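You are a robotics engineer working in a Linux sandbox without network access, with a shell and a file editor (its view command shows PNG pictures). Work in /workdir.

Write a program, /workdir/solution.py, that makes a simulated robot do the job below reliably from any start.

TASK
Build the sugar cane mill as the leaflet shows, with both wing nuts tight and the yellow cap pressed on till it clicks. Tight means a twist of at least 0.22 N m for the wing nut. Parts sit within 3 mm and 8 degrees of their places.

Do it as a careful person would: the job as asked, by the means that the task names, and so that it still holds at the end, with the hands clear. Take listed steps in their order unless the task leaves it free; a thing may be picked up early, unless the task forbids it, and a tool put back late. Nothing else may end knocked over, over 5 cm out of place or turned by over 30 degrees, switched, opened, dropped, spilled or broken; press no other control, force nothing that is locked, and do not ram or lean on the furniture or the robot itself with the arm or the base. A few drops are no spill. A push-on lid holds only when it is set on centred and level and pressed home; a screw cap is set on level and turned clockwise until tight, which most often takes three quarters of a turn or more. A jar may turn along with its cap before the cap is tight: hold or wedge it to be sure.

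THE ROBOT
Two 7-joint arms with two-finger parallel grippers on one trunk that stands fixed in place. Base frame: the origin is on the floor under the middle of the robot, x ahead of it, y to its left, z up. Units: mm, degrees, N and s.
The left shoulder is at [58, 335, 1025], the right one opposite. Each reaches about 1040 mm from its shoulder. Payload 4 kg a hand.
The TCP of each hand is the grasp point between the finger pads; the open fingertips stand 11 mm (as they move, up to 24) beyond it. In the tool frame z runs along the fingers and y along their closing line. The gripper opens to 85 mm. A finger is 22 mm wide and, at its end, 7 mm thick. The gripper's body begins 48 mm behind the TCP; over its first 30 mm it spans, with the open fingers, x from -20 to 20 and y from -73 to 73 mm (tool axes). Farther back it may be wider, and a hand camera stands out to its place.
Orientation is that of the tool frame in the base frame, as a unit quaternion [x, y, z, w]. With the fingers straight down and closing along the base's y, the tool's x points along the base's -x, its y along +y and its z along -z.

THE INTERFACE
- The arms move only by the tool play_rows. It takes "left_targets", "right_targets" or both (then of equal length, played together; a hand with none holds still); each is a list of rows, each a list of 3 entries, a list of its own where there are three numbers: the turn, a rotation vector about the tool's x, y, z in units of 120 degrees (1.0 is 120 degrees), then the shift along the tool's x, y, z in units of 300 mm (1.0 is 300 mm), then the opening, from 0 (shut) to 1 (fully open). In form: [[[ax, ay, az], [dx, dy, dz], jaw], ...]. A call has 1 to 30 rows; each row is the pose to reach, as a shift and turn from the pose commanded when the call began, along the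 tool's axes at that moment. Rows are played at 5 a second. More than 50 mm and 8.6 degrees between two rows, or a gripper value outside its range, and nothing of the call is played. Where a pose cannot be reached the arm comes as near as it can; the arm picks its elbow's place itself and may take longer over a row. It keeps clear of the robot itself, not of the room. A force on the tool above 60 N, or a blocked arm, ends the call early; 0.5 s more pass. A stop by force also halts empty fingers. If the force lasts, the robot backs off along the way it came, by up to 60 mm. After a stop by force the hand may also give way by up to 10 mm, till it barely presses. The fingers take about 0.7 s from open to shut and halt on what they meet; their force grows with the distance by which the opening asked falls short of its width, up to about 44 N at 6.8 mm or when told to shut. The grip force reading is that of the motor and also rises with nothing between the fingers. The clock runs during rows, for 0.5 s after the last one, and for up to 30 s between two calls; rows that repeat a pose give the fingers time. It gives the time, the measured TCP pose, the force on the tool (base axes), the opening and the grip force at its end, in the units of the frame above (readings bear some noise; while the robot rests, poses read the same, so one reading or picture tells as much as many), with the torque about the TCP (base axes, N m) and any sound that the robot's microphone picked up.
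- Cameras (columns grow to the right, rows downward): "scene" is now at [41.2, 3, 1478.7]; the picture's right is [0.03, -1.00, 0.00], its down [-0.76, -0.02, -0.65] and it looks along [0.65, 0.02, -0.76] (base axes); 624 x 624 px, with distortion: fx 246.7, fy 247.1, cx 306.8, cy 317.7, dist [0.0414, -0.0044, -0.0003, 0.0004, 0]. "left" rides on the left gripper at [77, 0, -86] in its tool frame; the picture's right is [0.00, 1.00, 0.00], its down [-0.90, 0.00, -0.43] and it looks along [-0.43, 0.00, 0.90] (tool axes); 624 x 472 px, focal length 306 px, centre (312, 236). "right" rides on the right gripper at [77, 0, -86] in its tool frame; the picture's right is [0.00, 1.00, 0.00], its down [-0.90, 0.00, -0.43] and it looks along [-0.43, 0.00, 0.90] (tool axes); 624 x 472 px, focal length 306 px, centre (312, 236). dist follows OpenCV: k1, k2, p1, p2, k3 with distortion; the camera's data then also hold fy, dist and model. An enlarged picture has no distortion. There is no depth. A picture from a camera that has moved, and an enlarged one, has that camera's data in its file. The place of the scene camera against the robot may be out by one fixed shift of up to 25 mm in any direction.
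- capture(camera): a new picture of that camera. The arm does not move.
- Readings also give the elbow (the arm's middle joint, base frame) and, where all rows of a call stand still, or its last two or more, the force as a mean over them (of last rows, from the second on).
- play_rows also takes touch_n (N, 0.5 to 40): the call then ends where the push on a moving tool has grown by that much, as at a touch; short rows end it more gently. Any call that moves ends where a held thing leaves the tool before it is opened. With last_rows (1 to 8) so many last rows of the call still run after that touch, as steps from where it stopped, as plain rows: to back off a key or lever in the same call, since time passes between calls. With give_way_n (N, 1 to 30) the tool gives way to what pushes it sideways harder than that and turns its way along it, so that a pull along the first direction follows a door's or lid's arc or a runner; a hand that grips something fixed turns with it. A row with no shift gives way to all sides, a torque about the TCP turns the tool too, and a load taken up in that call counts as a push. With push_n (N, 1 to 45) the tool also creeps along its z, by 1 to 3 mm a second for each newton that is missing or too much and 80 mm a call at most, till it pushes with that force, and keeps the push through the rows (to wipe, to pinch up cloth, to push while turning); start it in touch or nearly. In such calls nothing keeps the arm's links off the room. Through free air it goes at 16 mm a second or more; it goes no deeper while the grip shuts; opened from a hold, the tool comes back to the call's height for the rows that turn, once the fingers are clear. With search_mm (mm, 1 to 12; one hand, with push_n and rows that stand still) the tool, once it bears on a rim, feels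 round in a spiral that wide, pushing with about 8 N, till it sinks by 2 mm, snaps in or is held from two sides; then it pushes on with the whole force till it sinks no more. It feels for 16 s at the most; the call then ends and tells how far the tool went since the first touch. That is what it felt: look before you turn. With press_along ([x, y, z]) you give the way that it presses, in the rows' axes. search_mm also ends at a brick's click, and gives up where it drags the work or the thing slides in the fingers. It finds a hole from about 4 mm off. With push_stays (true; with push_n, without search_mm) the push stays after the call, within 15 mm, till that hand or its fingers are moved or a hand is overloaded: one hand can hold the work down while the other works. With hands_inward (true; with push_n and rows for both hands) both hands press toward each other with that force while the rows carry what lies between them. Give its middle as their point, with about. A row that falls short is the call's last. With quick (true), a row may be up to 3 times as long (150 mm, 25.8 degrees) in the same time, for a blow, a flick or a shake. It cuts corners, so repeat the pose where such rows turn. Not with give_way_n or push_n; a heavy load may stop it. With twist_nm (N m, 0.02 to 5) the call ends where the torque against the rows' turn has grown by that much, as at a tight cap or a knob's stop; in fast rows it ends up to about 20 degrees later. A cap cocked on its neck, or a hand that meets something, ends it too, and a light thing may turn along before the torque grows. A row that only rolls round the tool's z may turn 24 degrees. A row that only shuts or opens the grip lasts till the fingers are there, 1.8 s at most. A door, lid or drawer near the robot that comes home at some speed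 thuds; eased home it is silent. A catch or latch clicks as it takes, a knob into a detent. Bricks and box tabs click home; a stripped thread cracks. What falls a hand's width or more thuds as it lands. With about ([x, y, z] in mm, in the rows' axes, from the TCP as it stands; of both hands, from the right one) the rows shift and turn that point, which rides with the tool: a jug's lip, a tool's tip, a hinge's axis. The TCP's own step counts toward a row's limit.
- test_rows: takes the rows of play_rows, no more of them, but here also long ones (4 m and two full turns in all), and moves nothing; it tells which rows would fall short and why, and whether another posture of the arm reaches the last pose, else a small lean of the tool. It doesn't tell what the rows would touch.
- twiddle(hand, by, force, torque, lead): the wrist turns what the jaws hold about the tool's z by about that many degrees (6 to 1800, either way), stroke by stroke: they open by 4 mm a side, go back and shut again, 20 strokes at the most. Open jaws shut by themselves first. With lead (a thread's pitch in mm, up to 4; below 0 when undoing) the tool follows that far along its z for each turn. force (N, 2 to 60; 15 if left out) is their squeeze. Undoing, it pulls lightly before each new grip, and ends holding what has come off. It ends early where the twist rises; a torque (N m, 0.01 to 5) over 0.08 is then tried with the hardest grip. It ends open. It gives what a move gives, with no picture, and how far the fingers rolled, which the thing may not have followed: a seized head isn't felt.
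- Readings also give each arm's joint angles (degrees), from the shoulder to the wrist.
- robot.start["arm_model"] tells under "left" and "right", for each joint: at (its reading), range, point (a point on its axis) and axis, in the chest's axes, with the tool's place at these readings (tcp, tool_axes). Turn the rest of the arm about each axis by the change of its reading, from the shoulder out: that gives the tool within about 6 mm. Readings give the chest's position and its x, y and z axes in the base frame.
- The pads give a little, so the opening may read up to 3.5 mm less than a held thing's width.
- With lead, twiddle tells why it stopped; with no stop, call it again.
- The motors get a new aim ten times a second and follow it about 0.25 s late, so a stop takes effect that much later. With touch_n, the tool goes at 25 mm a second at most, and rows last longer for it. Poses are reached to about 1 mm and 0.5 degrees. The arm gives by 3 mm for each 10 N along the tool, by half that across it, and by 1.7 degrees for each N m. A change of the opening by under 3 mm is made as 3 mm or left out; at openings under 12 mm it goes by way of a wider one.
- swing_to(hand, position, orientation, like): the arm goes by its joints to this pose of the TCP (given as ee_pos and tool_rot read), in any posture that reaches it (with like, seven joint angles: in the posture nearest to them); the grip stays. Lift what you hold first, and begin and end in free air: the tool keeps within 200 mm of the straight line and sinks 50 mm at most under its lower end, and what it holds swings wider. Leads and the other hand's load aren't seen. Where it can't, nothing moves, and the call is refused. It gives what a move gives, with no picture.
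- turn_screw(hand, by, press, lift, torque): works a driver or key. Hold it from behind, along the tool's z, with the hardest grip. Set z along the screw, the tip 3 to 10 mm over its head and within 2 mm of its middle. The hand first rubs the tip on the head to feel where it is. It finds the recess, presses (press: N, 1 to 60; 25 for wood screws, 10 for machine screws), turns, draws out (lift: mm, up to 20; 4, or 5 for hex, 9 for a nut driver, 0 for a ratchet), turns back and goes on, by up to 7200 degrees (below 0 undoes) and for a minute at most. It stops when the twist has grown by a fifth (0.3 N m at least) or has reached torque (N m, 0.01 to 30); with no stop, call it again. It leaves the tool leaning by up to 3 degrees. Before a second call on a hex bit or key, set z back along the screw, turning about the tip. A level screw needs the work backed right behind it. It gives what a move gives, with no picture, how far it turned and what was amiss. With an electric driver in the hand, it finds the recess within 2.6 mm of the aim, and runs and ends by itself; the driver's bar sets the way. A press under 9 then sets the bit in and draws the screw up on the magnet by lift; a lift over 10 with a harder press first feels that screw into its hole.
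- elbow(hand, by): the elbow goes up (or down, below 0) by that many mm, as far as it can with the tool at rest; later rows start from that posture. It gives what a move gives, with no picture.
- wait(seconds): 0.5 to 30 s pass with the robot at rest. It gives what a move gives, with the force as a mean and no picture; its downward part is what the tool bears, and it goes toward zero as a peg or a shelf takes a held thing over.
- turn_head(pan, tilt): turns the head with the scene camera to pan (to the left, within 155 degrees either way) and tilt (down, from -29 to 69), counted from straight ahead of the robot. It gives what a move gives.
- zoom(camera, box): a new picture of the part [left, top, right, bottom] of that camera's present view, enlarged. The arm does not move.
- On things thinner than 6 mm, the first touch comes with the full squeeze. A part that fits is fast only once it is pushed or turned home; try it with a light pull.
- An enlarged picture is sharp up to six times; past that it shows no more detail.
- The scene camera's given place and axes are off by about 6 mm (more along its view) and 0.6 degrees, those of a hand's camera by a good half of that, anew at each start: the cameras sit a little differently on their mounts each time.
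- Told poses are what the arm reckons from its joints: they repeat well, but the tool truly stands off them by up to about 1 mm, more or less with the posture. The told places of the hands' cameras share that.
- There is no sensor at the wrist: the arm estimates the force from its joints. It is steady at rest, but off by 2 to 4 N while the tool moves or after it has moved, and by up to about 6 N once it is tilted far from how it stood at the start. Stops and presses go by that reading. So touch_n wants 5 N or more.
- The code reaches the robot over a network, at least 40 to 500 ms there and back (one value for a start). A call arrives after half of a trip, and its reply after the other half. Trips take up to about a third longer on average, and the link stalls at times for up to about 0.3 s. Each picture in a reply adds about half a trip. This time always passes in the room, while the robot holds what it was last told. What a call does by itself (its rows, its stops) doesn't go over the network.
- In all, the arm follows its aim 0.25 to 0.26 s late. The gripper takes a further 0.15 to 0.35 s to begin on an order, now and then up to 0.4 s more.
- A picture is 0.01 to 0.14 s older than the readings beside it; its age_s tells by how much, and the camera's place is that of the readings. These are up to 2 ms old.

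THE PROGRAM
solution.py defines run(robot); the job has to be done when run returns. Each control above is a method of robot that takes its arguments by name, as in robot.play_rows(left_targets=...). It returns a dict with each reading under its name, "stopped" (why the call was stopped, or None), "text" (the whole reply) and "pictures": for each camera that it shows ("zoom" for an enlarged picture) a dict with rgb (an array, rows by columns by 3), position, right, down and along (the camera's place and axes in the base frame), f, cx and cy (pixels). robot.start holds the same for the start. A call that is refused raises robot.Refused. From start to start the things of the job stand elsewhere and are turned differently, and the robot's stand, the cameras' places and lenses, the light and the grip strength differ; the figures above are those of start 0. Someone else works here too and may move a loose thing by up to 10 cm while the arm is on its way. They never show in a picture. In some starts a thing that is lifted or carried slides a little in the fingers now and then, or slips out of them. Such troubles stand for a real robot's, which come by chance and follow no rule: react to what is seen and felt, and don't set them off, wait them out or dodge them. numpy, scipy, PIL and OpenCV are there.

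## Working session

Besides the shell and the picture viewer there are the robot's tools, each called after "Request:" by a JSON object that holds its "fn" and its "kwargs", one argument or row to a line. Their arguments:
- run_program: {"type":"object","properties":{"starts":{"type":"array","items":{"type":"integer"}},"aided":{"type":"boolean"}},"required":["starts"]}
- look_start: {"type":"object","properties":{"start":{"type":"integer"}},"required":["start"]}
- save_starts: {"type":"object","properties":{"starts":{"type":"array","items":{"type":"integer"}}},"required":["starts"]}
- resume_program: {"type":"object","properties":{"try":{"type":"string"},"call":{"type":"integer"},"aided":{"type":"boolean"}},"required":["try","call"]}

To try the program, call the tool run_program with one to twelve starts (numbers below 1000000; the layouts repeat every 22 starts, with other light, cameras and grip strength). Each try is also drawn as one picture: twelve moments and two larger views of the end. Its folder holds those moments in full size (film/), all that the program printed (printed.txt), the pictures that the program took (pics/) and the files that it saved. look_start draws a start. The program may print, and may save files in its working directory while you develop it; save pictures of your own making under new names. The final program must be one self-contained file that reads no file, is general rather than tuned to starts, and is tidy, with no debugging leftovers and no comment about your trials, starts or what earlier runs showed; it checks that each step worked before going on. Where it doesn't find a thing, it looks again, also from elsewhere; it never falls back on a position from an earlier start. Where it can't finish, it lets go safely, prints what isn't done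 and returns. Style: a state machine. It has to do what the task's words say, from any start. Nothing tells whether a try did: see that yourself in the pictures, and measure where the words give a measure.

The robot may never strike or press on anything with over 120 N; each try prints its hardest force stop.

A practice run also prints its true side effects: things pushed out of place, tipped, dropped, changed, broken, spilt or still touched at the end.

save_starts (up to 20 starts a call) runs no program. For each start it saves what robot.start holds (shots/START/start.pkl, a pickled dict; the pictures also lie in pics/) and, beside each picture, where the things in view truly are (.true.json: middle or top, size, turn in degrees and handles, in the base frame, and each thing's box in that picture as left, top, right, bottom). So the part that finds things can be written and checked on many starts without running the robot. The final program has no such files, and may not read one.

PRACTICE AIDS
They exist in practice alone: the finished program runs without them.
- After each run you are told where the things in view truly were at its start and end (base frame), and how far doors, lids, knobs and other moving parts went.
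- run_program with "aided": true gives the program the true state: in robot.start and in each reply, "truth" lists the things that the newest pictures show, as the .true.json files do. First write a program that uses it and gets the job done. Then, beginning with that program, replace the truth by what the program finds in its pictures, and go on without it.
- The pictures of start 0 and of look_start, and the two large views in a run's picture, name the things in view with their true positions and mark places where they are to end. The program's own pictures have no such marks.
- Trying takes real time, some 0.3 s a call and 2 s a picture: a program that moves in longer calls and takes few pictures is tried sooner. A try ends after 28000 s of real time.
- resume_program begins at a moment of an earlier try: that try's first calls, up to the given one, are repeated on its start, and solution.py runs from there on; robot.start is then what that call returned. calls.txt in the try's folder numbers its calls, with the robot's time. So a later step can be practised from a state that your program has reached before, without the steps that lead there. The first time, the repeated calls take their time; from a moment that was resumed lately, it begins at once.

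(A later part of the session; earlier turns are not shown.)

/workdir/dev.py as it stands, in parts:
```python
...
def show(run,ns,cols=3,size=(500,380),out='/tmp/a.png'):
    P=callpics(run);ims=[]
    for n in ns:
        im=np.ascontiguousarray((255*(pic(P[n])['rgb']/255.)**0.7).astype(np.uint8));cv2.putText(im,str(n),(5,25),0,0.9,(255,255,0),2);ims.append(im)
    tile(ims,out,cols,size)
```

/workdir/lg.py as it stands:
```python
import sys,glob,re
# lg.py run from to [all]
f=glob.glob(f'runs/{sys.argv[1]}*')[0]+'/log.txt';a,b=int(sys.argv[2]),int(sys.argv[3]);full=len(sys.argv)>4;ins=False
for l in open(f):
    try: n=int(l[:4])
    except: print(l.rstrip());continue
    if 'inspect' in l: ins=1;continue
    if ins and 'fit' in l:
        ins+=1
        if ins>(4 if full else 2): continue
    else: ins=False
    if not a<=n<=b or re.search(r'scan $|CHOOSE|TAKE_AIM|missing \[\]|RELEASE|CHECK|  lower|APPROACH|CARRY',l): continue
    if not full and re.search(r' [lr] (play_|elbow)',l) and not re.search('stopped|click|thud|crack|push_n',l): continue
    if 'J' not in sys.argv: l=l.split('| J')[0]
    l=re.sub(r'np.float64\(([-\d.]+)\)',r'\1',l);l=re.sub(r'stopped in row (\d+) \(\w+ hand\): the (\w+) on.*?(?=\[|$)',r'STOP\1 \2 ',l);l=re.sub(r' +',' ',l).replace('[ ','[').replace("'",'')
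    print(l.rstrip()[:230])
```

Request:
{"fn": "run_program", "kwargs": {
  "starts": [1,2,9,12,13,15,17,18,19,25]
}}

```text
start 1: the program ran to its end; ended at 1097 s after 481 calls; force stops 0; side effects: none; picture: runs/026_start1/film.png
truly, at the start (base frame, mm): brass bush middle [789.0, 288.0, 729.0], turned 117.0 degrees; short roller middle [782.0, 420.0, 782.0], turned 86.0 degrees; red gear wheel middle [727.0, -307.0, 731.0], turned -177.0 degrees; brass bush middle [730.0, -212.0, 729.0], turned -107.0 degrees; long drive roller middle [462.0, 371.0, 796.0], turned -71.0 degrees; red gear wheel middle [620.0, -247.0, 731.0], turned -120.0 degrees; brass bush middle [558.0, -174.0, 729.0], turned -91.0 degrees; short roller middle [780.0, 142.0, 782.0], turned -69.0 degrees; red gear wheel middle [593.0, -453.0, 731.0], turned -151.0 degrees; cane guide middle [568.0, 253.0, 759.0], turned 3.0 degrees; top beam middle [512.0, 65.0, 728.0], turned -87.0 degrees; mill crank middle [488.0, -175.0, 755.0], turned 104.0 degrees; wing nut middle [724.0, 247.0, 730.0], turned -89.0 degrees; wing nut middle [606.0, 560.0, 730.0], turned -169.0 degrees; yellow shaft cap middle [788.0, -117.0, 728.0], turned 99.0 degrees; wooden roller holder middle [562.0, 363.0, 731.0], turned -87.0 degrees
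truly, at the end (base frame, mm): short roller middle [640.0, 93.0, 815.0], turned 105.0 degrees; red gear wheel middle [640.0, -14.0, 867.0], turned -165.0 degrees; long drive roller middle [641.0, 40.0, 829.0], turned -89.0 degrees; red gear wheel middle [641.0, 93.0, 867.0], turned -75.0 degrees; short roller middle [641.0, -14.0, 816.0], turned -76.0 degrees; red gear wheel middle [641.0, 40.0, 867.0], turned -89.0 degrees; cane guide middle [599.0, 67.0, 795.0], turned 90.0 degrees; top beam middle [640.0, 40.0, 848.0], turned -90.0 degrees; mill crank middle [685.0, 40.0, 911.0], turned 1.0 degrees; wing nut middle [640.0, -76.0, 866.0], turned 36.0 degrees; wing nut middle [640.0, 156.0, 866.0], turned 161.0 degrees; yellow shaft cap middle [641.0, 40.0, 904.0], turned 113.0 degrees; wooden roller holder middle [562.0, 363.0, 731.0], turned -87.0 degrees
end: calls 481 time 1096.7 real 1522 cpu 186

start 2: the program ran to its end; ended at 1020 s after 395 calls; force stops 0; side effects: none; picture: runs/026_start2/film.png
truly, at the start (base frame, mm): brass bush middle [767.0, 142.0, 729.0], turned -108.0 degrees; short roller middle [808.0, 470.0, 782.0], turned 122.0 degrees; red gear wheel middle [642.0, -229.0, 731.0], turned -31.0 degrees; brass bush middle [794.0, -325.0, 729.0], turned 52.0 degrees; long drive roller middle [462.0, 440.0, 745.0], turned 89.0 degrees; red gear wheel middle [784.0, -188.0, 731.0], turned -139.0 degrees; brass bush middle [468.0, -50.0, 729.0], turned -21.0 degrees; short roller middle [735.0, 41.0, 782.0], turned -112.0 degrees; red gear wheel middle [512.0, -418.0, 731.0], turned 64.0 degrees; cane guide middle [589.0, 302.0, 759.0], turned 0.0 degrees; top beam middle [534.0, 56.0, 728.0], turned 89.0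 degrees; mill crank middle [635.0, -412.0, 755.0], turned 147.0 degrees; wing nut middle [764.0, 268.0, 730.0], turned -102.0 degrees; wing nut middle [471.0, 220.0, 730.0], turned 111.0 degrees; yellow shaft cap middle [596.0, -307.0, 728.0], turned 11.0 degrees; wooden roller holder middle [590.0, 412.0, 731.0], turned -90.0 degrees
truly, at the end (base frame, mm): short roller middle [641.0, -14.0, 816.0], turned 106.0 degrees; red gear wheel middle [642.0, -229.0, 731.0], turned -31.0 degrees; long drive roller middle [641.0, 39.0, 829.0], turned -87.0 degrees; red gear wheel middle [784.0, -188.0, 731.0], turned -139.0 degrees; short roller middle [640.0, 93.0, 815.0], turned -74.0 degrees; red gear wheel middle [512.0, -418.0, 731.0], turned 64.0 degrees; cane guide middle [566.0, 245.0, 755.0], turned 28.0 degrees; top beam middle [534.0, 56.0, 728.0], turned 89.0 degrees; mill crank middle [635.0, -412.0, 755.0], turned 147.0 degrees; wing nut middle [764.0, 268.0, 730.0], turned -102.0 degrees; wing nut middle [471.0, 220.0, 730.0], turned 111.0 degrees; yellow shaft cap middle [596.0, -307.0, 728.0], turned 11.0 degrees; wooden roller holder middle [588.0, 414.0, 731.0], turned -90.0 degrees
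setback 181 carry stopped in row 12 (left hand): the held thing left the tool; the commanded pose is now the measured one
setback 207 grasp the fingers did not get hold of the cane guide
setback 223 grasp the fingers did not get hold of the cane guide
setback 239 grasp the fingers did not get hold of the cane guide
setback 255 grasp the fingers did not get hold of the cane guide
setback 271 grasp the fingers did not get hold of the cane guide
setback 289 grasp the fingers did not get hold of the cane guide
setback 306 grasp the fingers did not get hold of the cane guide
setback 323 grasp the fingers did not get hold of the cane guide
setback 342 grasp the fingers did not get hold of the cane guide
setback 361 grasp the fingers did not get hold of the cane guide
setback 377 grasp the fingers did not get hold of the cane guide
setback 393 grasp the fingers did not get hold of the cane guide
Not done: step 4, the cane guide is not mounted.
Not done: step 5, the top beam is not mounted.
Not done: step 6, the wing nut is not mounted.
Not done: step 6, the wing nut is not mounted.
Not done: step 7, the gear is not mounted.
Not done: step 7, the gear is not mounted.
Not done: step 7, the gear is not mounted.
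Not done: step 8, the crank is not mounted.
Not done: step 9, the cap is not mounted.
Not done: the fingers did not get hold of the cane guide.
end: calls 395 time 1020.2 real 1274 cpu 291

start 9: the program ran to its end; ended at 1225 s after 540 calls; force stops 0; side effects: none; picture: runs/026_start9/film.png
truly, at the start (base frame, mm): brass bush middle [787.0, 112.0, 729.0], turned -44.0 degrees; short roller middle [667.0, 217.0, 782.0], turned 173.0 degrees; red gear wheel middle [754.0, 23.0, 731.0], turned 12.0 degrees; brass bush middle [638.0, -257.0, 729.0], turned -77.0 degrees; long drive roller middle [744.0, 265.0, 796.0], turned 109.0 degrees; red gear wheel middle [528.0, -202.0, 731.0], turned 1.0 degrees; brass bush middle [700.0, -220.0, 729.0], turned 23.0 degrees; short roller middle [488.0, 487.0, 782.0], turned -81.0 degrees; red gear wheel middle [760.0, -443.0, 731.0], turned 169.0 degrees; cane guide middle [565.0, 193.0, 759.0], turned -3.0 degrees; top beam middle [492.0, 2.0, 728.0], turned -90.0 degrees; mill crank middle [764.0, -141.0, 755.0], turned 98.0 degrees; wing nut middle [700.0, 346.0, 730.0], turned 134.0 degrees; wing nut middle [476.0, 205.0, 730.0], turned 62.0 degrees; yellow shaft cap middle [816.0, -271.0, 728.0], turned 95.0 degrees; wooden roller holder middle [572.0, 303.0, 731.0], turned -93.0 degrees
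truly, at the end (base frame, mm): short roller middle [641.0, -64.0, 815.0], turned -164.0 degrees; red gear wheel middle [642.0, 43.0, 867.0], turned 16.0 degrees; long drive roller middle [641.0, -10.0, 829.0], turned 90.0 degrees; red gear wheel middle [641.0, -65.0, 867.0], turned 16.0 degrees; short roller middle [641.0, 44.0, 815.0], turned -74.0 degrees; red gear wheel middle [642.0, -10.0, 867.0], turned -180.0 degrees; cane guide middle [598.0, 17.0, 795.0], turned 90.0 degrees; top beam middle [641.0, -10.0, 848.0], turned -90.0 degrees; mill crank middle [686.0, -10.0, 911.0], turned 0.0 degrees; wing nut middle [640.0, 106.0, 866.0], turned 21.0 degrees; wing nut middle [640.0, -126.0, 866.0], turned -161.0 degrees; yellow shaft cap middle [642.0, -10.0, 904.0], turned 109.0 degrees; pan support middle [590.0, 870.0, 742.0], turned -94.0 degrees
setback 486 check the crank does not sit in its place
end: calls 540 time 1224.8 real 1662 cpu 183

start 12: the program ran to its end; ended at 1344 s after 552 calls; force stops 0; side effects: none; picture: runs/026_start12/film.png
truly, at the start (base frame, mm): brass bush middle [550.0, 586.0, 729.0], turned 59.0 degrees; short roller middle [725.0, 414.0, 782.0], turned -62.0 degrees; red gear wheel middle [750.0, -65.0, 731.0], turned -90.0 degrees; brass bush middle [767.0, 53.0, 729.0], turned -12.0 degrees; long drive roller middle [682.0, 288.0, 796.0], turned -104.0 degrees; red gear wheel middle [718.0, -273.0, 731.0], turned -63.0 degrees; brass bush middle [757.0, -128.0, 729.0], turned -6.0 degrees; short roller middle [737.0, 532.0, 782.0], turned -153.0 degrees; red gear wheel middle [568.0, -333.0, 731.0], turned 164.0 degrees; cane guide middle [563.0, 268.0, 759.0], turned 1.0 degrees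; top beam middle [511.0, 45.0, 728.0], turned -84.0 degrees; mill crank middle [598.0, -193.0, 755.0], turned -160.0 degrees; wing nut middle [477.0, 311.0, 730.0], turned -118.0 degrees; wing nut middle [728.0, 121.0, 730.0], turned -39.0 degrees; yellow shaft cap middle [778.0, -172.0, 728.0], turned 177.0 degrees; wooden roller holder middle [561.0, 378.0, 731.0], turned -89.0 degrees
truly, at the end (base frame, mm): brass bush middle [641.0, -14.0, 760.0], turned 44.0 degrees; short roller middle [640.0, 94.0, 815.0], turned -75.0 degrees; red gear wheel middle [640.0, 94.0, 867.0], turned -75.0 degrees; long drive roller middle [640.0, 40.0, 829.0], turned -89.0 degrees; red gear wheel middle [640.0, 40.0, 867.0], turned -89.0 degrees; short roller middle [640.0, -14.0, 816.0], turned -164.0 degrees; red gear wheel middle [641.0, -14.0, 867.0], turned -166.0 degrees; cane guide middle [598.0, 68.0, 795.0], turned 90.0 degrees; top beam middle [640.0, 40.0, 848.0], turned -90.0 degrees; mill crank middle [685.0, 41.0, 911.0], turned 1.0 degrees; wing nut middle [640.0, 156.0, 866.0], turned -177.0 degrees; wing nut middle [640.0, -76.0, 866.0], turned 40.0 degrees; yellow shaft cap middle [641.0, 40.0, 904.0], turned -174.0 degrees; wooden roller holder middle [561.0, 378.0, 731.0], turned -89.0 degrees
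setback 28 carry stopped in row 5 (right hand): the held thing left the tool; the commanded pose is now the measured one
setback 191 carry stopped in row 7 (left hand): the held thing left the tool; the commanded pose is now the measured one
setback 430 carry stopped in row 5 (right hand): the held thing left the tool; the commanded pose is now the measured one
setback 471 carry stopped in row 5 (right hand): the held thing left the tool; the commanded pose is now the measured one
end: calls 552 time 1343.7 real 1958 cpu 415

start 13: the program ran to its end; ended at 1267 s after 496 calls; force stops 0; side effects: none; picture: runs/026_start13/film.png
truly, at the start (base frame, mm): brass bush middle [663.0, 367.0, 729.0], turned -93.0 degrees; short roller middle [669.0, 306.0, 782.0], turned -91.0 degrees; red gear wheel middle [698.0, -249.0, 731.0], turned -110.0 degrees; brass bush middle [816.0, 172.0, 729.0], turned 0.0 degrees; long drive roller middle [478.0, 518.0, 796.0], turned -105.0 degrees; red gear wheel middle [784.0, 17.0, 731.0], turned -148.0 degrees; brass bush middle [737.0, -178.0, 729.0], turned 86.0 degrees; short roller middle [733.0, 571.0, 782.0], turned -92.0 degrees; red gear wheel middle [705.0, -358.0, 731.0], turned -131.0 degrees; cane guide middle [579.0, 247.0, 759.0], turned 5.0 degrees; top beam middle [491.0, -15.0, 728.0], turned -94.0 degrees; mill crank middle [522.0, -217.0, 755.0], turned -140.0 degrees; wing nut middle [760.0, 122.0, 730.0], turned -100.0 degrees; wing nut middle [853.0, 276.0, 730.0], turned 120.0 degrees; yellow shaft cap middle [546.0, -308.0, 728.0], turned -32.0 degrees; wooden roller holder middle [569.0, 357.0, 731.0], turned -85.0 degrees
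truly, at the end (base frame, mm): short roller middle [641.0, 93.0, 815.0], turned -75.0 degrees; red gear wheel middle [640.0, -15.0, 867.0], turned -75.0 degrees; long drive roller middle [641.0, 39.0, 829.0], turned -90.0 degrees; red gear wheel middle [641.0, 93.0, 867.0], turned -165.0 degrees; short roller middle [640.0, -15.0, 815.0], turned -75.0 degrees; red gear wheel middle [641.0, 39.0, 867.0], turned -91.0 degrees; cane guide middle [598.0, 66.0, 795.0], turned 90.0 degrees; top beam middle [641.0, 39.0, 848.0], turned -90.0 degrees; mill crank middle [686.0, 39.0, 911.0], turned 0.0 degrees; wing nut middle [640.0, 156.0, 866.0], turned -42.0 degrees; wing nut middle [640.0, -76.0, 866.0], turned 23.0 degrees; yellow shaft cap middle [642.0, 39.0, 904.0], turned -44.0 degrees; wooden roller holder middle [569.0, 357.0, 731.0], turned -85.0 degrees
end: calls 496 time 1266.7 real 1645 cpu 190

start 15: the program ran to its end; ended at 1273 s after 453 calls; force stops 0; side effects: none; picture: runs/026_start15/film.png
truly, at the start (base frame, mm): brass bush middle [663.0, 180.0, 729.0], turned 126.0 degrees; short roller middle [470.0, 364.0, 782.0], turned -171.0 degrees; red gear wheel middle [495.0, -391.0, 731.0], turned 138.0 degrees; brass bush middle [721.0, -501.0, 729.0], turned -40.0 degrees; long drive roller middle [694.0, 436.0, 796.0], turned 157.0 degrees; red gear wheel middle [628.0, -359.0, 731.0], turned -175.0 degrees; brass bush middle [731.0, -428.0, 729.0], turned -175.0 degrees; short roller middle [740.0, 138.0, 782.0], turned -171.0 degrees; red gear wheel middle [565.0, -547.0, 731.0], turned -45.0 degrees; cane guide middle [558.0, 162.0, 759.0], turned 0.0 degrees; top beam middle [495.0, -91.0, 728.0], turned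 -93.0 degrees; mill crank middle [776.0, -312.0, 755.0], turned -104.0 degrees; wing nut middle [897.0, 154.0, 730.0], turned 100.0 degrees; wing nut middle [830.0, 257.0, 730.0], turned -162.0 degrees; yellow shaft cap middle [483.0, -472.0, 728.0], turned -99.0 degrees; wooden roller holder middle [558.0, 272.0, 731.0], turned -90.0 degrees
truly, at the end (base frame, mm): short roller middle [640.0, -114.0, 815.0], turned -165.0 degrees; red gear wheel middle [495.0, -391.0, 731.0], turned 138.0 degrees; long drive roller middle [640.0, -60.0, 829.0], turned -179.0 degrees; red gear wheel middle [628.0, -359.0, 731.0], turned -175.0 degrees; short roller middle [640.0, -5.0, 815.0], turned -164.0 degrees; red gear wheel middle [565.0, -547.0, 731.0], turned -45.0 degrees; cane guide middle [598.0, -33.0, 795.0], turned 90.0 degrees; top beam middle [639.0, -59.0, 848.0], turned -90.0 degrees; mill crank middle [776.0, -312.0, 755.0], turned -104.0 degrees; wing nut middle [640.0, 56.0, 873.0], turned -63.0 degrees; wing nut middle [830.0, 257.0, 730.0], turned -162.0 degrees; yellow shaft cap middle [483.0, -472.0, 728.0], turned -99.0 degrees; pan support middle [590.0, 820.0, 742.0], turned -94.0 degrees
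setback 222 regrip the fingers did not get hold of the wing nut
setback 230 regrip the wing nut is not on its stud
setback 257 carry stopped in row 7 (left hand): the held thing left the tool; the commanded pose is now the measured one
setback 282 carry stopped in row 7 (left hand): the held thing left the tool; the commanded pose is now the measured one
setback 307 carry stopped in row 6 (left hand): the held thing left the tool; the commanded pose is now the measured one
setback 332 carry stopped in row 8 (left hand): the held thing left the tool; the commanded pose is now the measured one
setback 357 carry stopped in row 6 (left hand): the held thing left the tool; the commanded pose is now the measured one
setback 382 carry stopped in row 9 (left hand): the held thing left the tool; the commanded pose is now the measured one
setback 407 carry stopped in row 8 (left hand): the held thing left the tool; the commanded pose is now the measured one
setback 432 carry stopped in row 6 (left hand): the held thing left the tool; the commanded pose is now the measured one
setback 450 choose the wing nut could not be got at
Not done: step 6, the wing nut is not mounted.
Not done: step 6, the wing nut is not mounted.
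Not done: step 7, the gear is not mounted.
Not done: step 7, the gear is not mounted.
Not done: step 7, the gear is not mounted.
Not done: step 8, the crank is not mounted.
Not done: step 9, the cap is not mounted.
Not done: the wing nut could not be got at.
end: calls 453 time 1272.8 real 2758 cpu 1574

start 17: the program ran to its end; ended at 1096 s after 487 calls; force stops 0; side effects: none; picture: runs/026_start17/film.png
truly, at the start (base frame, mm): brass bush middle [461.0, 280.0, 729.0], turned -126.0 degrees; short roller middle [543.0, 569.0, 782.0], turned -68.0 degrees; red gear wheel middle [767.0, -199.0, 731.0], turned -122.0 degrees; brass bush middle [537.0, -297.0, 729.0], turned -82.0 degrees; long drive roller middle [685.0, 437.0, 796.0], turned 14.0 degrees; red gear wheel middle [670.0, -354.0, 731.0], turned -174.0 degrees; brass bush middle [743.0, -339.0, 729.0], turned -127.0 degrees; short roller middle [695.0, 273.0, 782.0], turned -158.0 degrees; red gear wheel middle [577.0, -477.0, 731.0], turned -4.0 degrees; cane guide middle [550.0, 257.0, 759.0], turned 0.0 degrees; top beam middle [524.0, 31.0, 728.0], turned 91.0 degrees; mill crank middle [486.0, -185.0, 755.0], turned -57.0 degrees; wing nut middle [792.0, 190.0, 730.0], turned -166.0 degrees; wing nut middle [772.0, 419.0, 730.0], turned 63.0 degrees; yellow shaft cap middle [663.0, -260.0, 728.0], turned -116.0 degrees; wooden roller holder middle [550.0, 367.0, 731.0], turned -90.0 degrees
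truly, at the end (base frame, mm): short roller middle [641.0, 94.0, 815.0], turned -74.0 degrees; red gear wheel middle [641.0, -13.0, 867.0], turned -74.0 degrees; long drive roller middle [641.0, 40.0, 829.0], turned -1.0 degrees; red gear wheel middle [642.0, 40.0, 867.0], turned 180.0 degrees; short roller middle [641.0, -14.0, 815.0], turned -165.0 degrees; red gear wheel middle [642.0, 95.0, 867.0], turned 106.0 degrees; cane guide middle [598.0, 67.0, 795.0], turned 90.0 degrees; top beam middle [641.0, 40.0, 848.0], turned 90.0 degrees; mill crank middle [686.0, 39.0, 911.0], turned -1.0 degrees; wing nut middle [640.0, -76.0, 866.0], turned 40.0 degrees; wing nut middle [640.0, 156.0, 866.0], turned -2.0 degrees; yellow shaft cap middle [642.0, 39.0, 904.0], turned -102.0 degrees; wooden roller holder middle [550.0, 367.0, 731.0], turned -90.0 degrees
end: calls 487 time 1096.3 real 1539 cpu 181

start 18: the program ran to its end; ended at 199 s after 88 calls; force stops 0; side effects: none; picture: runs/026_start18/film.png
truly, at the start (base frame, mm): brass bush middle [726.0, 439.0, 729.0], turned -22.0 degrees; short roller middle [692.0, 578.0, 782.0], turned -121.0 degrees; red gear wheel middle [628.0, -151.0, 731.0], turned 16.0 degrees; brass bush middle [724.0, 81.0, 729.0], turned 172.0 degrees; long drive roller middle [762.0, 498.0, 796.0], turned -90.0 degrees; red gear wheel middle [677.0, -293.0, 731.0], turned 98.0 degrees; brass bush middle [782.0, 164.0, 729.0], turned -82.0 degrees; short roller middle [492.0, 579.0, 782.0], turned -40.0 degrees; red gear wheel middle [491.0, -263.0, 731.0], turned -73.0 degrees; cane guide middle [589.0, 346.0, 759.0], turned -2.0 degrees; top beam middle [529.0, 106.0, 728.0], turned -93.0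 degrees; mill crank middle [530.0, -152.0, 755.0], turned 53.0 degrees; wing nut middle [463.0, 214.0, 730.0], turned -127.0 degrees; wing nut middle [729.0, 170.0, 730.0], turned 126.0 degrees; yellow shaft cap middle [703.0, -108.0, 728.0], turned 37.0 degrees; wooden roller holder middle [593.0, 456.0, 731.0], turned -92.0 degrees
truly, at the end (base frame, mm): brass bush middle [672.0, 422.0, 729.0], turned -22.0 degrees; short roller middle [692.0, 578.0, 782.0], turned -121.0 degrees; red gear wheel middle [628.0, -151.0, 731.0], turned 16.0 degrees; brass bush middle [641.0, 90.0, 760.0], turned 142.0 degrees; long drive roller middle [762.0, 498.0, 796.0], turned -90.0 degrees; red gear wheel middle [677.0, -293.0, 731.0], turned 98.0 degrees; brass bush middle [640.0, 36.0, 760.0], turned -97.0 degrees; short roller middle [492.0, 579.0, 782.0], turned -40.0 degrees; red gear wheel middle [491.0, -263.0, 731.0], turned -73.0 degrees; cane guide middle [589.0, 346.0, 759.0], turned -2.0 degrees; top beam middle [529.0, 106.0, 728.0], turned -93.0 degrees; mill crank middle [530.0, -152.0, 755.0], turned 53.0 degrees; wing nut middle [463.0, 214.0, 730.0], turned -127.0 degrees; yellow shaft cap middle [703.0, -108.0, 728.0], turned 37.0 degrees; wooden roller holder middle [593.0, 456.0, 731.0], turned -92.0 degrees
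setback 78 grasp the fingers did not get hold of the bush
Traceback (most recent call last):
  File "solution.py", line 2251, in examine
    self.inspected = self.scout.examine(self.thing)
                     ~~~~~~~~~~~~~~~~~~^^^^^^^^^^^^
  File "solution.py", line 1945, in examine
    bench.forget(thing)
    ~~~~~~~~~~~~^^^^^^^
  File "solution.py", line 2529, in g
    try: r=f(s,*a,**k)
           ~^^^^^^^^^^
  File "solution.py", line 1301, in forget
    self.things.remove(thing)
    ~~~~~~~~~~~~~~~~~~^^^^^^^
ValueError: list.remove(x): x not in list
end: calls 88 time 199.0 real 380 cpu 67

start 19: the program ran to its end; ended at 1484 s after 548 calls; force stops 0; side effects: none; picture: runs/026_start19/film.png
truly, at the start (base frame, mm): brass bush middle [677.0, 524.0, 729.0], turned 7.0 degrees; short roller middle [756.0, 288.0, 782.0], turned 46.0 degrees; red gear wheel middle [744.0, 11.0, 731.0], turned -80.0 degrees; brass bush middle [687.0, -141.0, 729.0], turned -170.0 degrees; long drive roller middle [476.0, 482.0, 796.0], turned -149.0 degrees; red gear wheel middle [671.0, -331.0, 731.0], turned 44.0 degrees; brass bush middle [790.0, -169.0, 729.0], turned -110.0 degrees; short roller middle [652.0, 281.0, 782.0], turned 5.0 degrees; red gear wheel middle [554.0, -315.0, 731.0], turned -85.0 degrees; cane guide middle [565.0, 345.0, 759.0], turned -5.0 degrees; top beam middle [513.0, 42.0, 728.0], turned -108.0 degrees; mill crank middle [537.0, -241.0, 755.0], turned 5.0 degrees; wing nut middle [778.0, 126.0, 730.0], turned 12.0 degrees; wing nut middle [504.0, 288.0, 730.0], turned -60.0 degrees; yellow shaft cap middle [771.0, -269.0, 728.0], turned -64.0 degrees; wooden roller holder middle [575.0, 455.0, 731.0], turned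 -95.0 degrees
truly, at the end (base frame, mm): short roller middle [640.0, 143.0, 815.0], turned 105.0 degrees; red gear wheel middle [640.0, 143.0, 867.0], turned -75.0 degrees; long drive roller middle [641.0, 89.0, 829.0], turned -180.0 degrees; red gear wheel middle [641.0, 89.0, 867.0], turned 90.0 degrees; short roller middle [640.0, 35.0, 815.0], turned 15.0 degrees; red gear wheel middle [640.0, 35.0, 867.0], turned -75.0 degrees; cane guide middle [598.0, 116.0, 795.0], turned -90.0 degrees; top beam middle [640.0, 89.0, 848.0], turned -90.0 degrees; mill crank middle [685.0, 88.0, 911.0], turned 0.0 degrees; wing nut middle [640.0, -26.0, 866.0], turned -135.0 degrees; wing nut middle [640.0, 206.0, 866.0], turned -54.0 degrees; yellow shaft cap middle [641.0, 88.0, 904.0], turned -49.0 degrees; wooden roller holder middle [575.0, 454.0, 731.0], turned -95.0 degrees
setback 103 insert the long roller is not clearly seen in the fingers
end: calls 548 time 1483.6 real 2063 cpu 396

start 25: the program ran to its end; ended at 1028 s after 458 calls; force stops 0; side effects: none; picture: runs/026_start25/film.png
truly, at the start (base frame, mm): brass bush middle [765.0, 327.0, 729.0], turned -133.0 degrees; short roller middle [690.0, 267.0, 782.0], turned 160.0 degrees; red gear wheel middle [512.0, 1.0, 731.0], turned 38.0 degrees; brass bush middle [483.0, -248.0, 729.0], turned -123.0 degrees; long drive roller middle [659.0, 451.0, 796.0], turned 27.0 degrees; red gear wheel middle [710.0, -351.0, 731.0], turned -12.0 degrees; brass bush middle [511.0, -134.0, 729.0], turned 68.0 degrees; short roller middle [689.0, 358.0, 782.0], turned -61.0 degrees; red gear wheel middle [583.0, -392.0, 731.0], turned -17.0 degrees; cane guide middle [546.0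, 203.0, 759.0], turned 3.0 degrees; top beam middle [777.0, 10.0, 728.0], turned -107.0 degrees; mill crank middle [584.0, -260.0, 755.0], turned 167.0 degrees; wing nut middle [501.0, 85.0, 730.0], turned -116.0 degrees; wing nut middle [517.0, 483.0, 730.0], turned -50.0 degrees; yellow shaft cap middle [845.0, -316.0, 728.0], turned 22.0 degrees; wooden roller holder middle [541.0, 313.0, 731.0], turned -87.0 degrees
truly, at the end (base frame, mm): short roller middle [640.0, 44.0, 815.0], turned -164.0 degrees; red gear wheel middle [639.0, 44.0, 867.0], turned 15.0 degrees; long drive roller middle [640.0, -10.0, 829.0], turned 1.0 degrees; red gear wheel middle [639.0, -65.0, 867.0], turned 15.0 degrees; short roller middle [639.0, -65.0, 815.0], turned -74.0 degrees; red gear wheel middle [640.0, -11.0, 867.0], turned 0.0 degrees; cane guide middle [598.0, 16.0, 795.0], turned 89.0 degrees; top beam middle [640.0, -11.0, 848.0], turned -90.0 degrees; mill crank middle [684.0, -10.0, 911.0], turned 1.0 degrees; wing nut middle [640.0, -126.0, 866.0], turned -163.0 degrees; wing nut middle [640.0, 106.0, 866.0], turned -69.0 degrees; yellow shaft cap middle [640.0, -10.0, 904.0], turned 52.0 degrees; pan support middle [590.0, 870.0, 742.0], turned -94.0 degrees
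end: calls 458 time 1027.5 real 1476 cpu 182
```

```bash
cd /workdir; python lg.py 026_start15 208 258 all | cut -c1-170 | grep -v 'inspect\|forget$\|admit$' | head -75
```

```text
 208 426.5 l elbow 0 {by: 29.39} [640.1 57. 900.1] w17.9 F [-0.7 0.2 -0.7] Tz0.10
 209 427.3 l play_ 1 [640. 57. 899.8] w17.9 F [-0.7 0.2 -0.4] Tz0.11
 210 427.3 fit wing nut 0.78 517 [0. -0. -0. -0. 0. -0.]
 211 428.7 l play_ 1 [640.2 56.8 895. ] w17.9 F [-1.7 0.5 0.6] Tz0.08
 212 430.4 l play_ 5 {touch_n: 9.0} [640.9 56.2 890.4] w17.9 F [-1.4 0. 0.9] Tz0.10 stopped in row 5 (left hand): TOUCH
 212 430.4 -> 7.8
 212 430.4 SCREW
 213 432.8 l play_ 16 {twist_nm: 0.5} [640.5 56.2 889.9] w17.9 F [2.2 -3.2 1.8] Tz0.20 yaw-51.2
 213 432.8 REGRIP
 214 434.6 l play_ 1 [640.5 56.2 889.9] w53.4 F [-1.1 0.2 -0.7] Tz0.17
 215 434.6 fit wing nut 0.54 615 [-0.4 0.1 -0. -0. 0. 46.8]
 215 434.6 fit wing nut 0.54 609 [-0.6 0.3 -0.3 0.3 0.4 46.6]
 216 438.9 l play_ 14 [640.1 58. 884.4] w53.4 F [-1.2 0.1 0.7] Tz0.14
 217 440.3 l play_ 1 [640.3 55.5 884.6] w17.9 F [2.3 -3.3 0.2] Tz0.21
 217 440.3 SCREW
 218 443.7 l play_ 25 {twist_nm: 0.5} [640.5 56. 884.2] w17.9 F [-2.4 -1.7 1.5] Tz0.16 yaw-52.0
 218 443.7 REGRIP
 219 445.1 l play_ 1 [641.7 58.3 883.3] w54.2 F [-0.6 0.3 1. ] Tz0.04
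 220 445.1 fit wing nut 0.52 612 [-0.4 0.2 0. 0. 0. -31.7]
 220 445.1 fit wing nut 0.54 614 [-0.3 0.1 0.3 0. -0. -46.1]
 221 449.5 l play_ 14 [640.3 57.9 884.7] w54.2 F [-0.5 -1. -0.6] Tz0.09
 222 451.4 l play_ 1 [640.7 56.1 885.1] w39.4 F [2. -3.7 0.4] Tz0.09
 222 451.4 setback the fingers did not get hold of the wing nut
 222 451.4 REGRIP
 223 453.2 l play_ 1 [640.7 56. 885.1] w53.8 F [-1.2 -0.5 -0.4] Tz0.06
 224 453.2 fit wing nut 0.74 610 [-0.5 -0.3 0. -0. -0. -30.7]
 224 453.2 fit wing nut 0.78 611 [-0.1 -0.2 0.6 0.1 -0.4 -31.1]
 225 457.7 l play_ 14 [640.4 56.5 884.5] w53.8 F [-1.6 1. -0.1] Tz0.06
 226 459.0 l play_ 1 [640.6 56.4 884.3] w17.9 F [-0.2 0.4 0. ] Tz0.07
 226 459.0 SCREW
 227 464.8 l play_ 30 {twist_nm: 0.5} [640.7 55.7 883.8] w17.9 F [2.4 -1.9 0.1] Tz0.20 yaw-51.8
 228 465.6 l play_ 7 {twist_nm: 0.5} [640.7 55.7 883.8] w17.9 F [2.1 -2.9 0.2] Tz0.19 yaw-52.0
 228 465.6 REGRIP
 229 467.4 l play_ 1 [640.8 55.6 884. ] w53.4 F [-1.7 0.8 0.6] Tz0.15
 230 467.4 fit wing nut 0.48 586 [-0.6 0.5 0. 0. 0. -41.9]
 230 467.4 fit wing nut 0.49 592 [-0.5 0.4 0.3 0.2 0.5 -41.7]
 230 467.4 setback the wing nut is not on its stud
 230 467.4 LOSE
 230 467.4 forgot wing nut [640.4 56.7 873.9]
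 231 469.8 l play_ 1 [640.7 55.6 883.8] w27.7 F [-1.7 0.7 0.7] Tz0.15
 231 469.8 RECOVER
 232 470.6 l play_ 1 [640. 57.5 883.9] w27.7 F [-0.2 -0.1 0.8] Tz0.13
 233 470.6 REFUSED play_rows was refused: row 1 steps farther than a row can; nothing moved
 234 472.3 l play_ 1 [640. 57.7 884.8] w85.0 F [-0.1 -0.3 0.3] Tz0.12
 235 475.5 l play_ 13 [550.5 56.2 929.2] w85.0 F [-0.3 -0.1 -0.2] Tz0.05
 236 479.1 l elbow 0 {by: 225.12} [550.7 55.4 929.3] w85.0 F [0.1 -0.4 -1.3] Tz0.17
 237 479.1 missing [wing nut] cpu0.5
 238 480.6 l play_ 1 [550.8 55.7 929.1] w85.0 F [0.1 -0.4 -1.4] Tz0.18
 239 482.8 l play_ 8 [551.1 -56.4 928.6] w85.0 F [-0.6 1.6 -0.2] Tz0.05
 240 482.8 missing [wing nut] cpu2.2
 240 482.8 admit [(wing nut, 0.8, 1222)] (array([640.8, 55.9, 876.1]), 0)
 240 482.8 EXAMINE
 241 511.9 l play_ 1 [551.1 -56.4 928.7] w85.0 F [-0.5 1.6 -0.1] Tz0.05
 242 514.0 l play_ 8 [581.1 55.7 951. ] w85.0 F [-0.7 -1.1 -1.1] Tz0.19
 245 515.7 l play_ 1 [581.1 55.7 951.1] w85.0 F [-0.7 -1. -1.2] Tz0.17
 246 517.5 l play_ 6 [581.1 -14.8 951.5] w85.0 F [1.1 1.5 -0.5] Tz0.19
 248 518.4 l play_ 1 [581. -14.7 951.5] w85.0 F [1. 1.5 -0.5] Tz0.19
 249 520.6 l play_ 8 [580.9 126. 951. ] w85.0 F [0.3 0.6 0. ] Tz0.13
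 250 520.6 forgot wing nut [640.8 55.9 876.1]
 250 520.6 admit [(wing nut, 0.77, 1766), (cap, 0.43, 987), (wing nut, 0.77, 1766), (cap, 0.54, 397), (wing nut, 0.77, 1766), (cap, 0.47, 978)] (array([641. , 56.4, 875. 
 250 520.6 plan wing nut [641. 56.4 875. ] lean0 left w 18 tilt 0 roll 0 open 34 cost0.7 seat [-0. 116. 96.] cpu0.2
 250 520.6 GRASP wing nut
 251 551.5 l play_ 1 [580.9 126. 951.2] w85.0 F [0.2 0.7 -0.2] Tz0.12
 252 553.9 l play_ 9 [641. 56.7 944.3] w33.5 F [-0.8 0.9 -0.6] Tz0.19
 253 555.8 l elbow 0 {by: 30.15} [640.9 56.7 944.4] w33.5 F [-1.8 -0.7 0.8] Tz0.25
 254 558.8 l play_ 12 {touch_n: 8.0} [641.4 56.1 888.9] w33.5 F [-1.3 -0.1 1. ] Tz0.14
 255 560.2 l play_ 1 [641.3 55.9 889.1] w17.9 F [-1.4 -0.4 0.7] Tz0.09
 256 560.2 fit wing nut 0.79 512 [-0.8 0.4 0.6 -0.2 0.4 0. ]
 257 563.0 l play_ 7 [640.3 88.6 907.2] w0.0 F [-0.7 -0.3 -0.2] Tz0.10 stopped in row 7 (left hand): the held thing left the tool
 257 563.0 setback stopped in row 7 (left hand): the held thing left the tool; the commanded pose is now the measured one
 257 563.0 LOSE
 257 563.0 forgot wing nut [640.4 88.4 893.8]
 258 564.4 l play_ 1 [640.2 88.2 907.3] w28.1 F [-0.8 -0.2 0. ] Tz0.11
 258 564.4 RECOVER
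```

```bash
cd /workdir && python - <<'E'
from dev import *
show('026_start15',[215,220,224,230],4,400)
E
cat src/c_vision.py | sed -n 60,222p
```

```text
                free[free] = solid.chord(eye, local[free], 0.4) < 1.2
        return free

    def edges(self, shape, place, others=(), most=900):
        """The visible edge points of a placed shape, in the shape's frame."""
        points, tangents = shape.edges_from(apply(inv(place), self.eye))
        keep = np.flatnonzero(self.shows(self.project(apply(place, points))))
        keep = keep[self.unhidden(apply(place, points[keep]), others)]
        if len(keep) > most:
            keep = keep[np.linspace(0, len(keep) - 1, most).astype(int)]
        return points[keep], tangents[keep]

    def noise(self):
        return self.edge_maps()[1]

    def edge_maps(self):
        """For a weak and a strong threshold and for 8 directions: the distance to the nearest edge."""
        if self._maps is None:
            smooth = cv2.GaussianBlur(self.log, (0, 0), 1.0)
            gx = cv2.Sobel(smooth, cv2.CV_32F, 1, 0, scale=1 / 8)
            gy = cv2.Sobel(smooth, cv2.CV_32F, 0, 1, scale=1 / 8)
            xx, xy, yy = (gx * gx).mean(2), (gx * gy).mean(2), (gy * gy).mean(2)
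            angle = 0.5 * np.arctan2(2 * xy, xx - yy)
            strength = np.sqrt(0.5 * (xx + yy + np.hypot(xx - yy, 2 * xy)))
            floor = max(float(np.percentile(strength, 35)), 0.0025)
            gain = 100 * np.minimum(strength / floor, 300)
            thin = cv2.Canny((gain * np.cos(angle)).astype(np.int16), (gain * np.sin(angle)).astype(np.int16),
                             300, 300, L2gradient=True) > 0
            maps = np.empty((2, 8) + thin.shape, np.float32)
            for way in range(8):
                aligned = thin & (np.abs(wrap(np.degrees(angle) - 22.5 * way, 180)) < 22.5)
                for level, least in enumerate((3, 9)):
                    gaps = np.uint8(~(aligned & (strength > least * floor)))
                    maps[level, way] = cv2.distanceTransform(gaps, cv2.DIST_L2, 3)
            self._maps = maps, floor
        return self._maps

    def normals(self, points, tangents):
        pixels = self.project(points)
        along = self.project(points + 0.1 * tangents) - pixels
        along /= np.maximum(np.linalg.norm(along, axis=-1, keepdims=True), 1e-9)
        return pixels, along[..., ::-1] * [1, -1]

    def steps_across(self, pixels, normals, reach):
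        """The edges on each normal within `reach` pixels: their offsets, and weights from 0 to 1."""
        span = np.arange(-reach - 3, reach + 4, dtype=np.float32)
        profile = 0
        for side in (-1.5, 0.0, 1.5):
            middle = pixels + side * normals[:, ::-1] * [1, -1]
            grid = (middle[:, None] + span[None, :, None] * normals[:, None]).astype(np.float32)
            profile = profile + cv2.remap(self.log, grid, None, cv2.INTER_CUBIC, borderMode=cv2.BORDER_REPLICATE)
        slope = np.sqrt(np.mean(gaussian_filter1d(profile / 3, 0.9, axis=1, order=1) ** 2, 2))
        left, mid, right = slope[:, 2:-4], slope[:, 3:-3], slope[:, 4:-2]
        offsets = span[3:-3] + np.clip(0.5 * (right - left) / np.maximum(2 * mid - left - right, 1e-9), -1, 1)
        weights = mid ** 2 / (mid ** 2 + (3.5 * self.noise()) ** 2)
        return offsets, np.where((mid > left) & (mid >= right), weights, 0)


class Fit:
    """A fitted pose; `score` is the share of the model's visible edges that the pictures bear out."""

    def __init__(self, place, score, count):
        self.pose, self.score, self.count = place, score, count

    @property
    def evidence(self):
        """Ranks different shapes: edges that are there count for a fit, and missing ones against it."""
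        return (self.score - 0.45) * self.count


def moved(place, frame, twist):
    return frame @ from_twist(twist) @ inv(frame) @ place


def search(views, shape, place, spread, frame=None, others=(), keep=1):
    """A wide search round `place`: `spread` bounds the six shifts and turns in `frame`.  Gives the best poses."""
    frame = pose(place[:3, 3]) if frame is None else frame
    spread = np.array(spread, float)
    data = []
    for view in views:
        points, tangents = view.edges(shape, place, others, 260)
        if len(points):
            local = inv(frame) @ place
            data.append((view, apply(local, points), tangents @ local[:3, :3].T, view.scale(frame[:3, 3])))
    if not data:
        return [place]

    def scores(twists, blur):
        spin = frame[:3, :3] @ Rotation.from_rotvec(twists[:, 3:], degrees=True).as_matrix()
        total = 0
        for view, points, tangents, scale in data:
            world = points @ spin.transpose(0, 2, 1) + apply(frame, twists[:, :3])[:, None]
            pixels, normals = view.normals(world, tangents @ spin.transpose(0, 2, 1))
            way = np.rint(np.arctan2(normals[..., 1], normals[..., 0]) * 8 / np.pi).astype(int) % 8
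            u, v = np.moveaxis(np.clip(np.rint(pixels).astype(int), 0, view.size - 1), -1, 0)
            gaps = view.edge_maps()[0][:, way, v, u] / max(blur * scale, 1.0)
            total = total + np.sum(np.mean(1 / (1 + gaps ** 2), 0) * view.shows(pixels, 0), 1)
        return total

    random = np.random.default_rng(0)
    radius = np.median(np.linalg.norm(data[0][1], axis=1))
    per_mm = np.r_[np.ones(3), np.full(3, 57.3 / radius)]
    twists = random.uniform(-1, 1, (2500, 6)) * spread
    twists[0] = 0
    blur = np.clip(np.max(spread / per_mm) / 5, 0.5, 3.0)
    for _ in range(5):
        seeds = []
        for twist in twists[np.argsort(-scores(twists, blur))[:200]]:
            if len(seeds) < 10 and all(np.max(np.abs(twist - seed) / per_mm) > 0.7 * blur for seed in seeds):
                seeds.append(twist)
        jitter = random.normal(size=(len(seeds), 60, 6)) * np.minimum(0.7 * blur * per_mm, spread / 2)
        jitter[:, 0] = 0
        twists = np.clip((np.array(seeds)[:, None] + jitter).reshape(-1, 6), -spread, spread)
        blur = max(0.65 * blur, 0.25)
    return [moved(place, frame, seed) for seed in seeds[:keep]]


def refine(views, shape, place, sigma, frame=None, others=(), prior=None, reach=0.8):
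    """Pulls the shape's edges onto the nearest edges of the pictures; `sigma` ties it to the pose `prior`."""
    prior = place if prior is None else prior
    frame = pose(prior[:3, 3]) if frame is None else frame
    stiffness = np.diag(1 / np.maximum(sigma, 1e-3) ** 2)
    twist = to_twist(inv(frame) @ place @ inv(prior) @ frame)
    support = np.zeros(0)
    for width in (reach, reach / 2, reach / 4, 0.0):
        place = moved(prior, frame, twist)
        found = []
        for view in views:
            points, tangents = view.edges(shape, place, others)
            if len(points) < 5:
                continue
            pixels, normals = view.normals(apply(place, points), tangents @ place[:3, :3].T)
            scale = view.scale(apply(place, points).mean(0))
            blur = max(width * scale, 0.1 * scale, 0.8)
            offsets, weights = view.steps_across(pixels, normals, int(3 * blur) + 2)
            slopes = np.stack([
                np.sum((view.project(apply(moved(prior, frame, twist + 0.01 * d), points)) - pixels) * normals, 1) / 0.01
                for d in np.eye(6)], 1)
            found.append((offsets, weights, slopes, blur, scale))
        if not found:
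            return Fit(place, 0.0, 0)
        step = np.zeros(6)
        for _ in range(5):
            lhs, rhs, support = stiffness.copy(), -stiffness @ twist, []
            for offsets, weights, slopes, blur, scale in found:
                miss = offsets - (slopes @ step)[:, None]
                likely = weights * np.exp(-0.5 * (miss / blur) ** 2)
                best = np.arange(len(miss)), likely.argmax(1)
                trust = likely[best] * min(1.0, 40 / len(miss)) / (0.5 * blur) ** 2
                lhs += slopes.T @ (slopes * trust[:, None])
                rhs += slopes.T @ (trust * offsets[best])
                support.append((weights * np.exp(-0.5 * (miss / max(1.2, 0.2 * scale)) ** 2)).max(1))
            step = np.linalg.solve(lhs, rhs)
        twist, support = twist + step, np.concatenate(support)
    return Fit(moved(prior, frame, twist), float(support.mean()), len(support))


def locate(views, shape, place, spread, frame=None, others=()):
    """The pose within about `spread` of `place` that fits the pictures best."""
    frame = pose(place[:3, 3]) if frame is None else frame
    seeds = search(views, shape, place, spread, frame, others, keep=3)
    fits = [refine(views, shape, seed, spread, frame, others, place) for seed in seeds]
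    return max(fits, key=lambda fit: fit.score)Traceback (most recent call last):
  File "<stdin>", line 2, in <module>
  File "/workdir/dev.py", line 37, in show
    tile(ims,out,cols,size)
    ~~~~^^^^^^^^^^^^^^^^^^^
  File "/workdir/dev.py", line 23, in tile
    if size: ims=[cv2.resize(i,None,fx=min(size[0]/i.shape[1],size[1]/i.shape[0]),fy=min(size[0]/i.shape[1],size[1]/i.shape[0]),interpolation=cv2.INTER_AREA) for i in ims]
                                           ~~~~^^^
TypeError: 'int' object is not subscriptable
```

View /tmp/a.png

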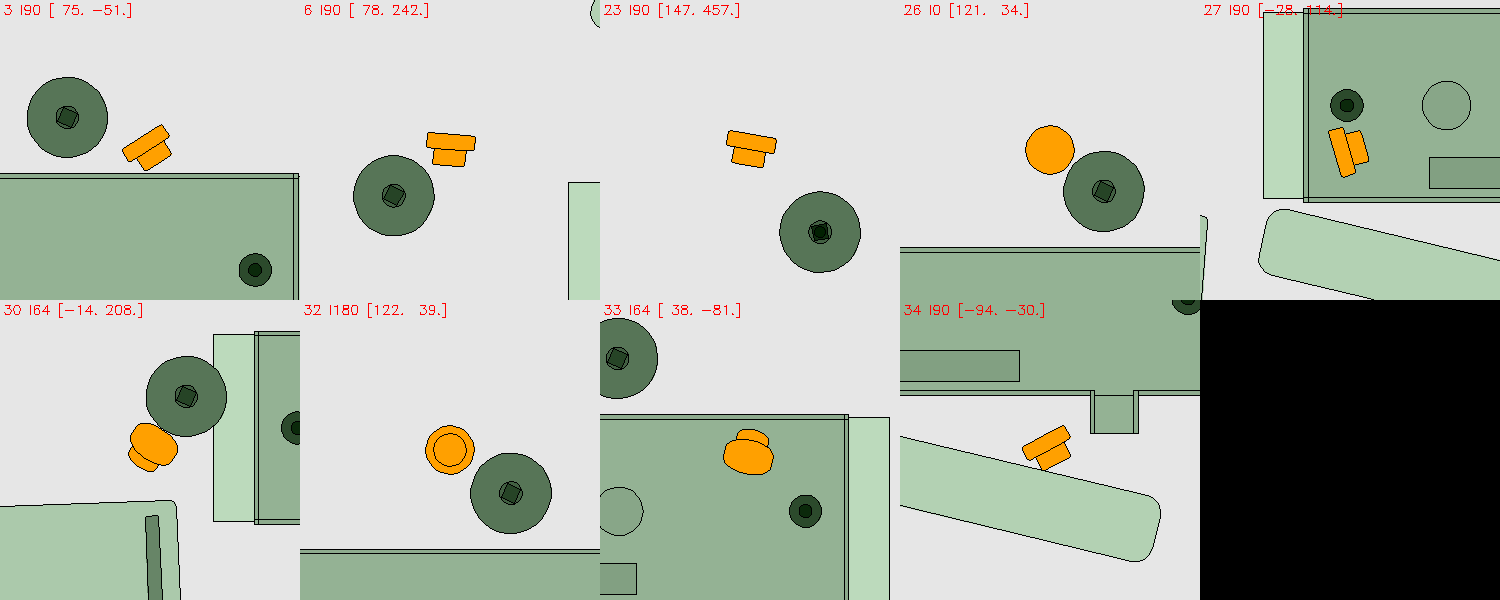

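```bash
cd /workdir && python - <<'E'
from dev import *
show('026_start15',[215,220,224,230],4,(400,300))
E
grep -h "fit wing nut" runs/026_start{1,9,13,17}/log.txt | awk '{print $6, $NF}' | tr -d ']' | awk '{printf "%s:%s ",$1,$2}' | cut -c1-1500
```

```text
0.46:6.2 0.44:-6.9 0.83:-0. 0.84:-0.3 0.61:-6.7 0.84:0.4 0.86:0. 0.86:-0. 0.72: 0.75:1.1 0.81:0.4 0.82:0.4 0.81:0.3 0.82:0.3 0.82: 0.82: 0.82: 0.83: 0.80:0.4 0.82:0.4 0.85:0.2 0.86:0.2 0.80:0.1 0.82:0.1 0.83:-0.1 0.84:-0.1 0.83:0.4 0.85:0.4 0.83:0.1 0.83:0.1 0.83:0.2 0.83:0.2 0.83:32.4 0.84:32.3 0.80:0. 0.80:0.9 0.63:-6.9 0.85:-2.8 0.84:-0. 0.78:-0. 0.77:3.4 0.47:10.4 0.70:-1.7 0.73:-1.7 0.73:-1.7 0.75:-0.1 0.71:-0.1 0.67:-0.3 0.70:-0.4 0.77:-0.3 0.78:-0.3 0.78:0.5 0.79:0.6 0.77:0.5 0.79:0.6 0.78:0.3 0.79:0.3 0.78:-0.2 0.80:-0.1 0.77:0.3 0.78:0.4 0.77:0.2 0.79:0.2 0.78:0.2 0.79:0.2 0.77:-0.1 0.79:-0.1 0.78:0.1 0.79:0.1 0.79:0.4 0.79:0.4 0.77:32.9 0.77:32.9 0.51: 0.60:-12.5 0.53:13.1 0.80:-0. 0.80:-0.7 0.56:9.1 0.72:0.4 0.75:0.5 0.75:0.5 0.76: 0.72:0.2 0.66:8.1 0.68: 0.75:0.1 0.76:0.1 0.74:1.3 0.74:1.3 0.74:0.8 0.75:0.8 0.71:0.9 0.71:0.9 0.71:1.5 0.72:1.5 0.73:1.3 0.73:1.3 0.73:1.3 0.74:1.3 0.72:0.9 0.73:0.9 0.75:1.3 0.75:1.3 0.71:0.9 0.72:0.9 0.74:1.2 0.75:1.2 0.73:0.8 0.74:0.8 0.82:33.1 0.82:33.1 0.75:-0. 0.75:2.1 0.58:2.2 0.80:-0.1 0.83:-0. 0.83:0. 0.83:-0.2 0.76:-0.9 0.77:-0.1 0.81:-1.3 0.79:-3.7 0.80:-3.8 0.91:1.2 0.91:1.2 0.90:0.8 0.90:0.8 0.90:1.3 0.90:1.3 0.90: 0.91: 0.90:1.2 0.90:1.2 0.90:0.9 0.90:0.9 0.91: 0.91: 0.91:0.9 0.91:0.9 0.91:1.3 0.91:1.3 0.89:0.7 0.89:0.7 0.87: 0.89: 0.84: 0.86: 0.56:6.6 0.48:1.6 0.56:-7.9 0.58:-4.3 0.56:-3.8 0.55:-6.6 0.79:-0. 0.79:-2.2 0.54:7.7 0.80:3.3 0.83:0.1 0.83:0. 0.83:0.5 0.58:-3.7 0.90:-0.1 0.90:0. 0.89:-0. 0.78:-11.4 0.81:-11.4 0
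```

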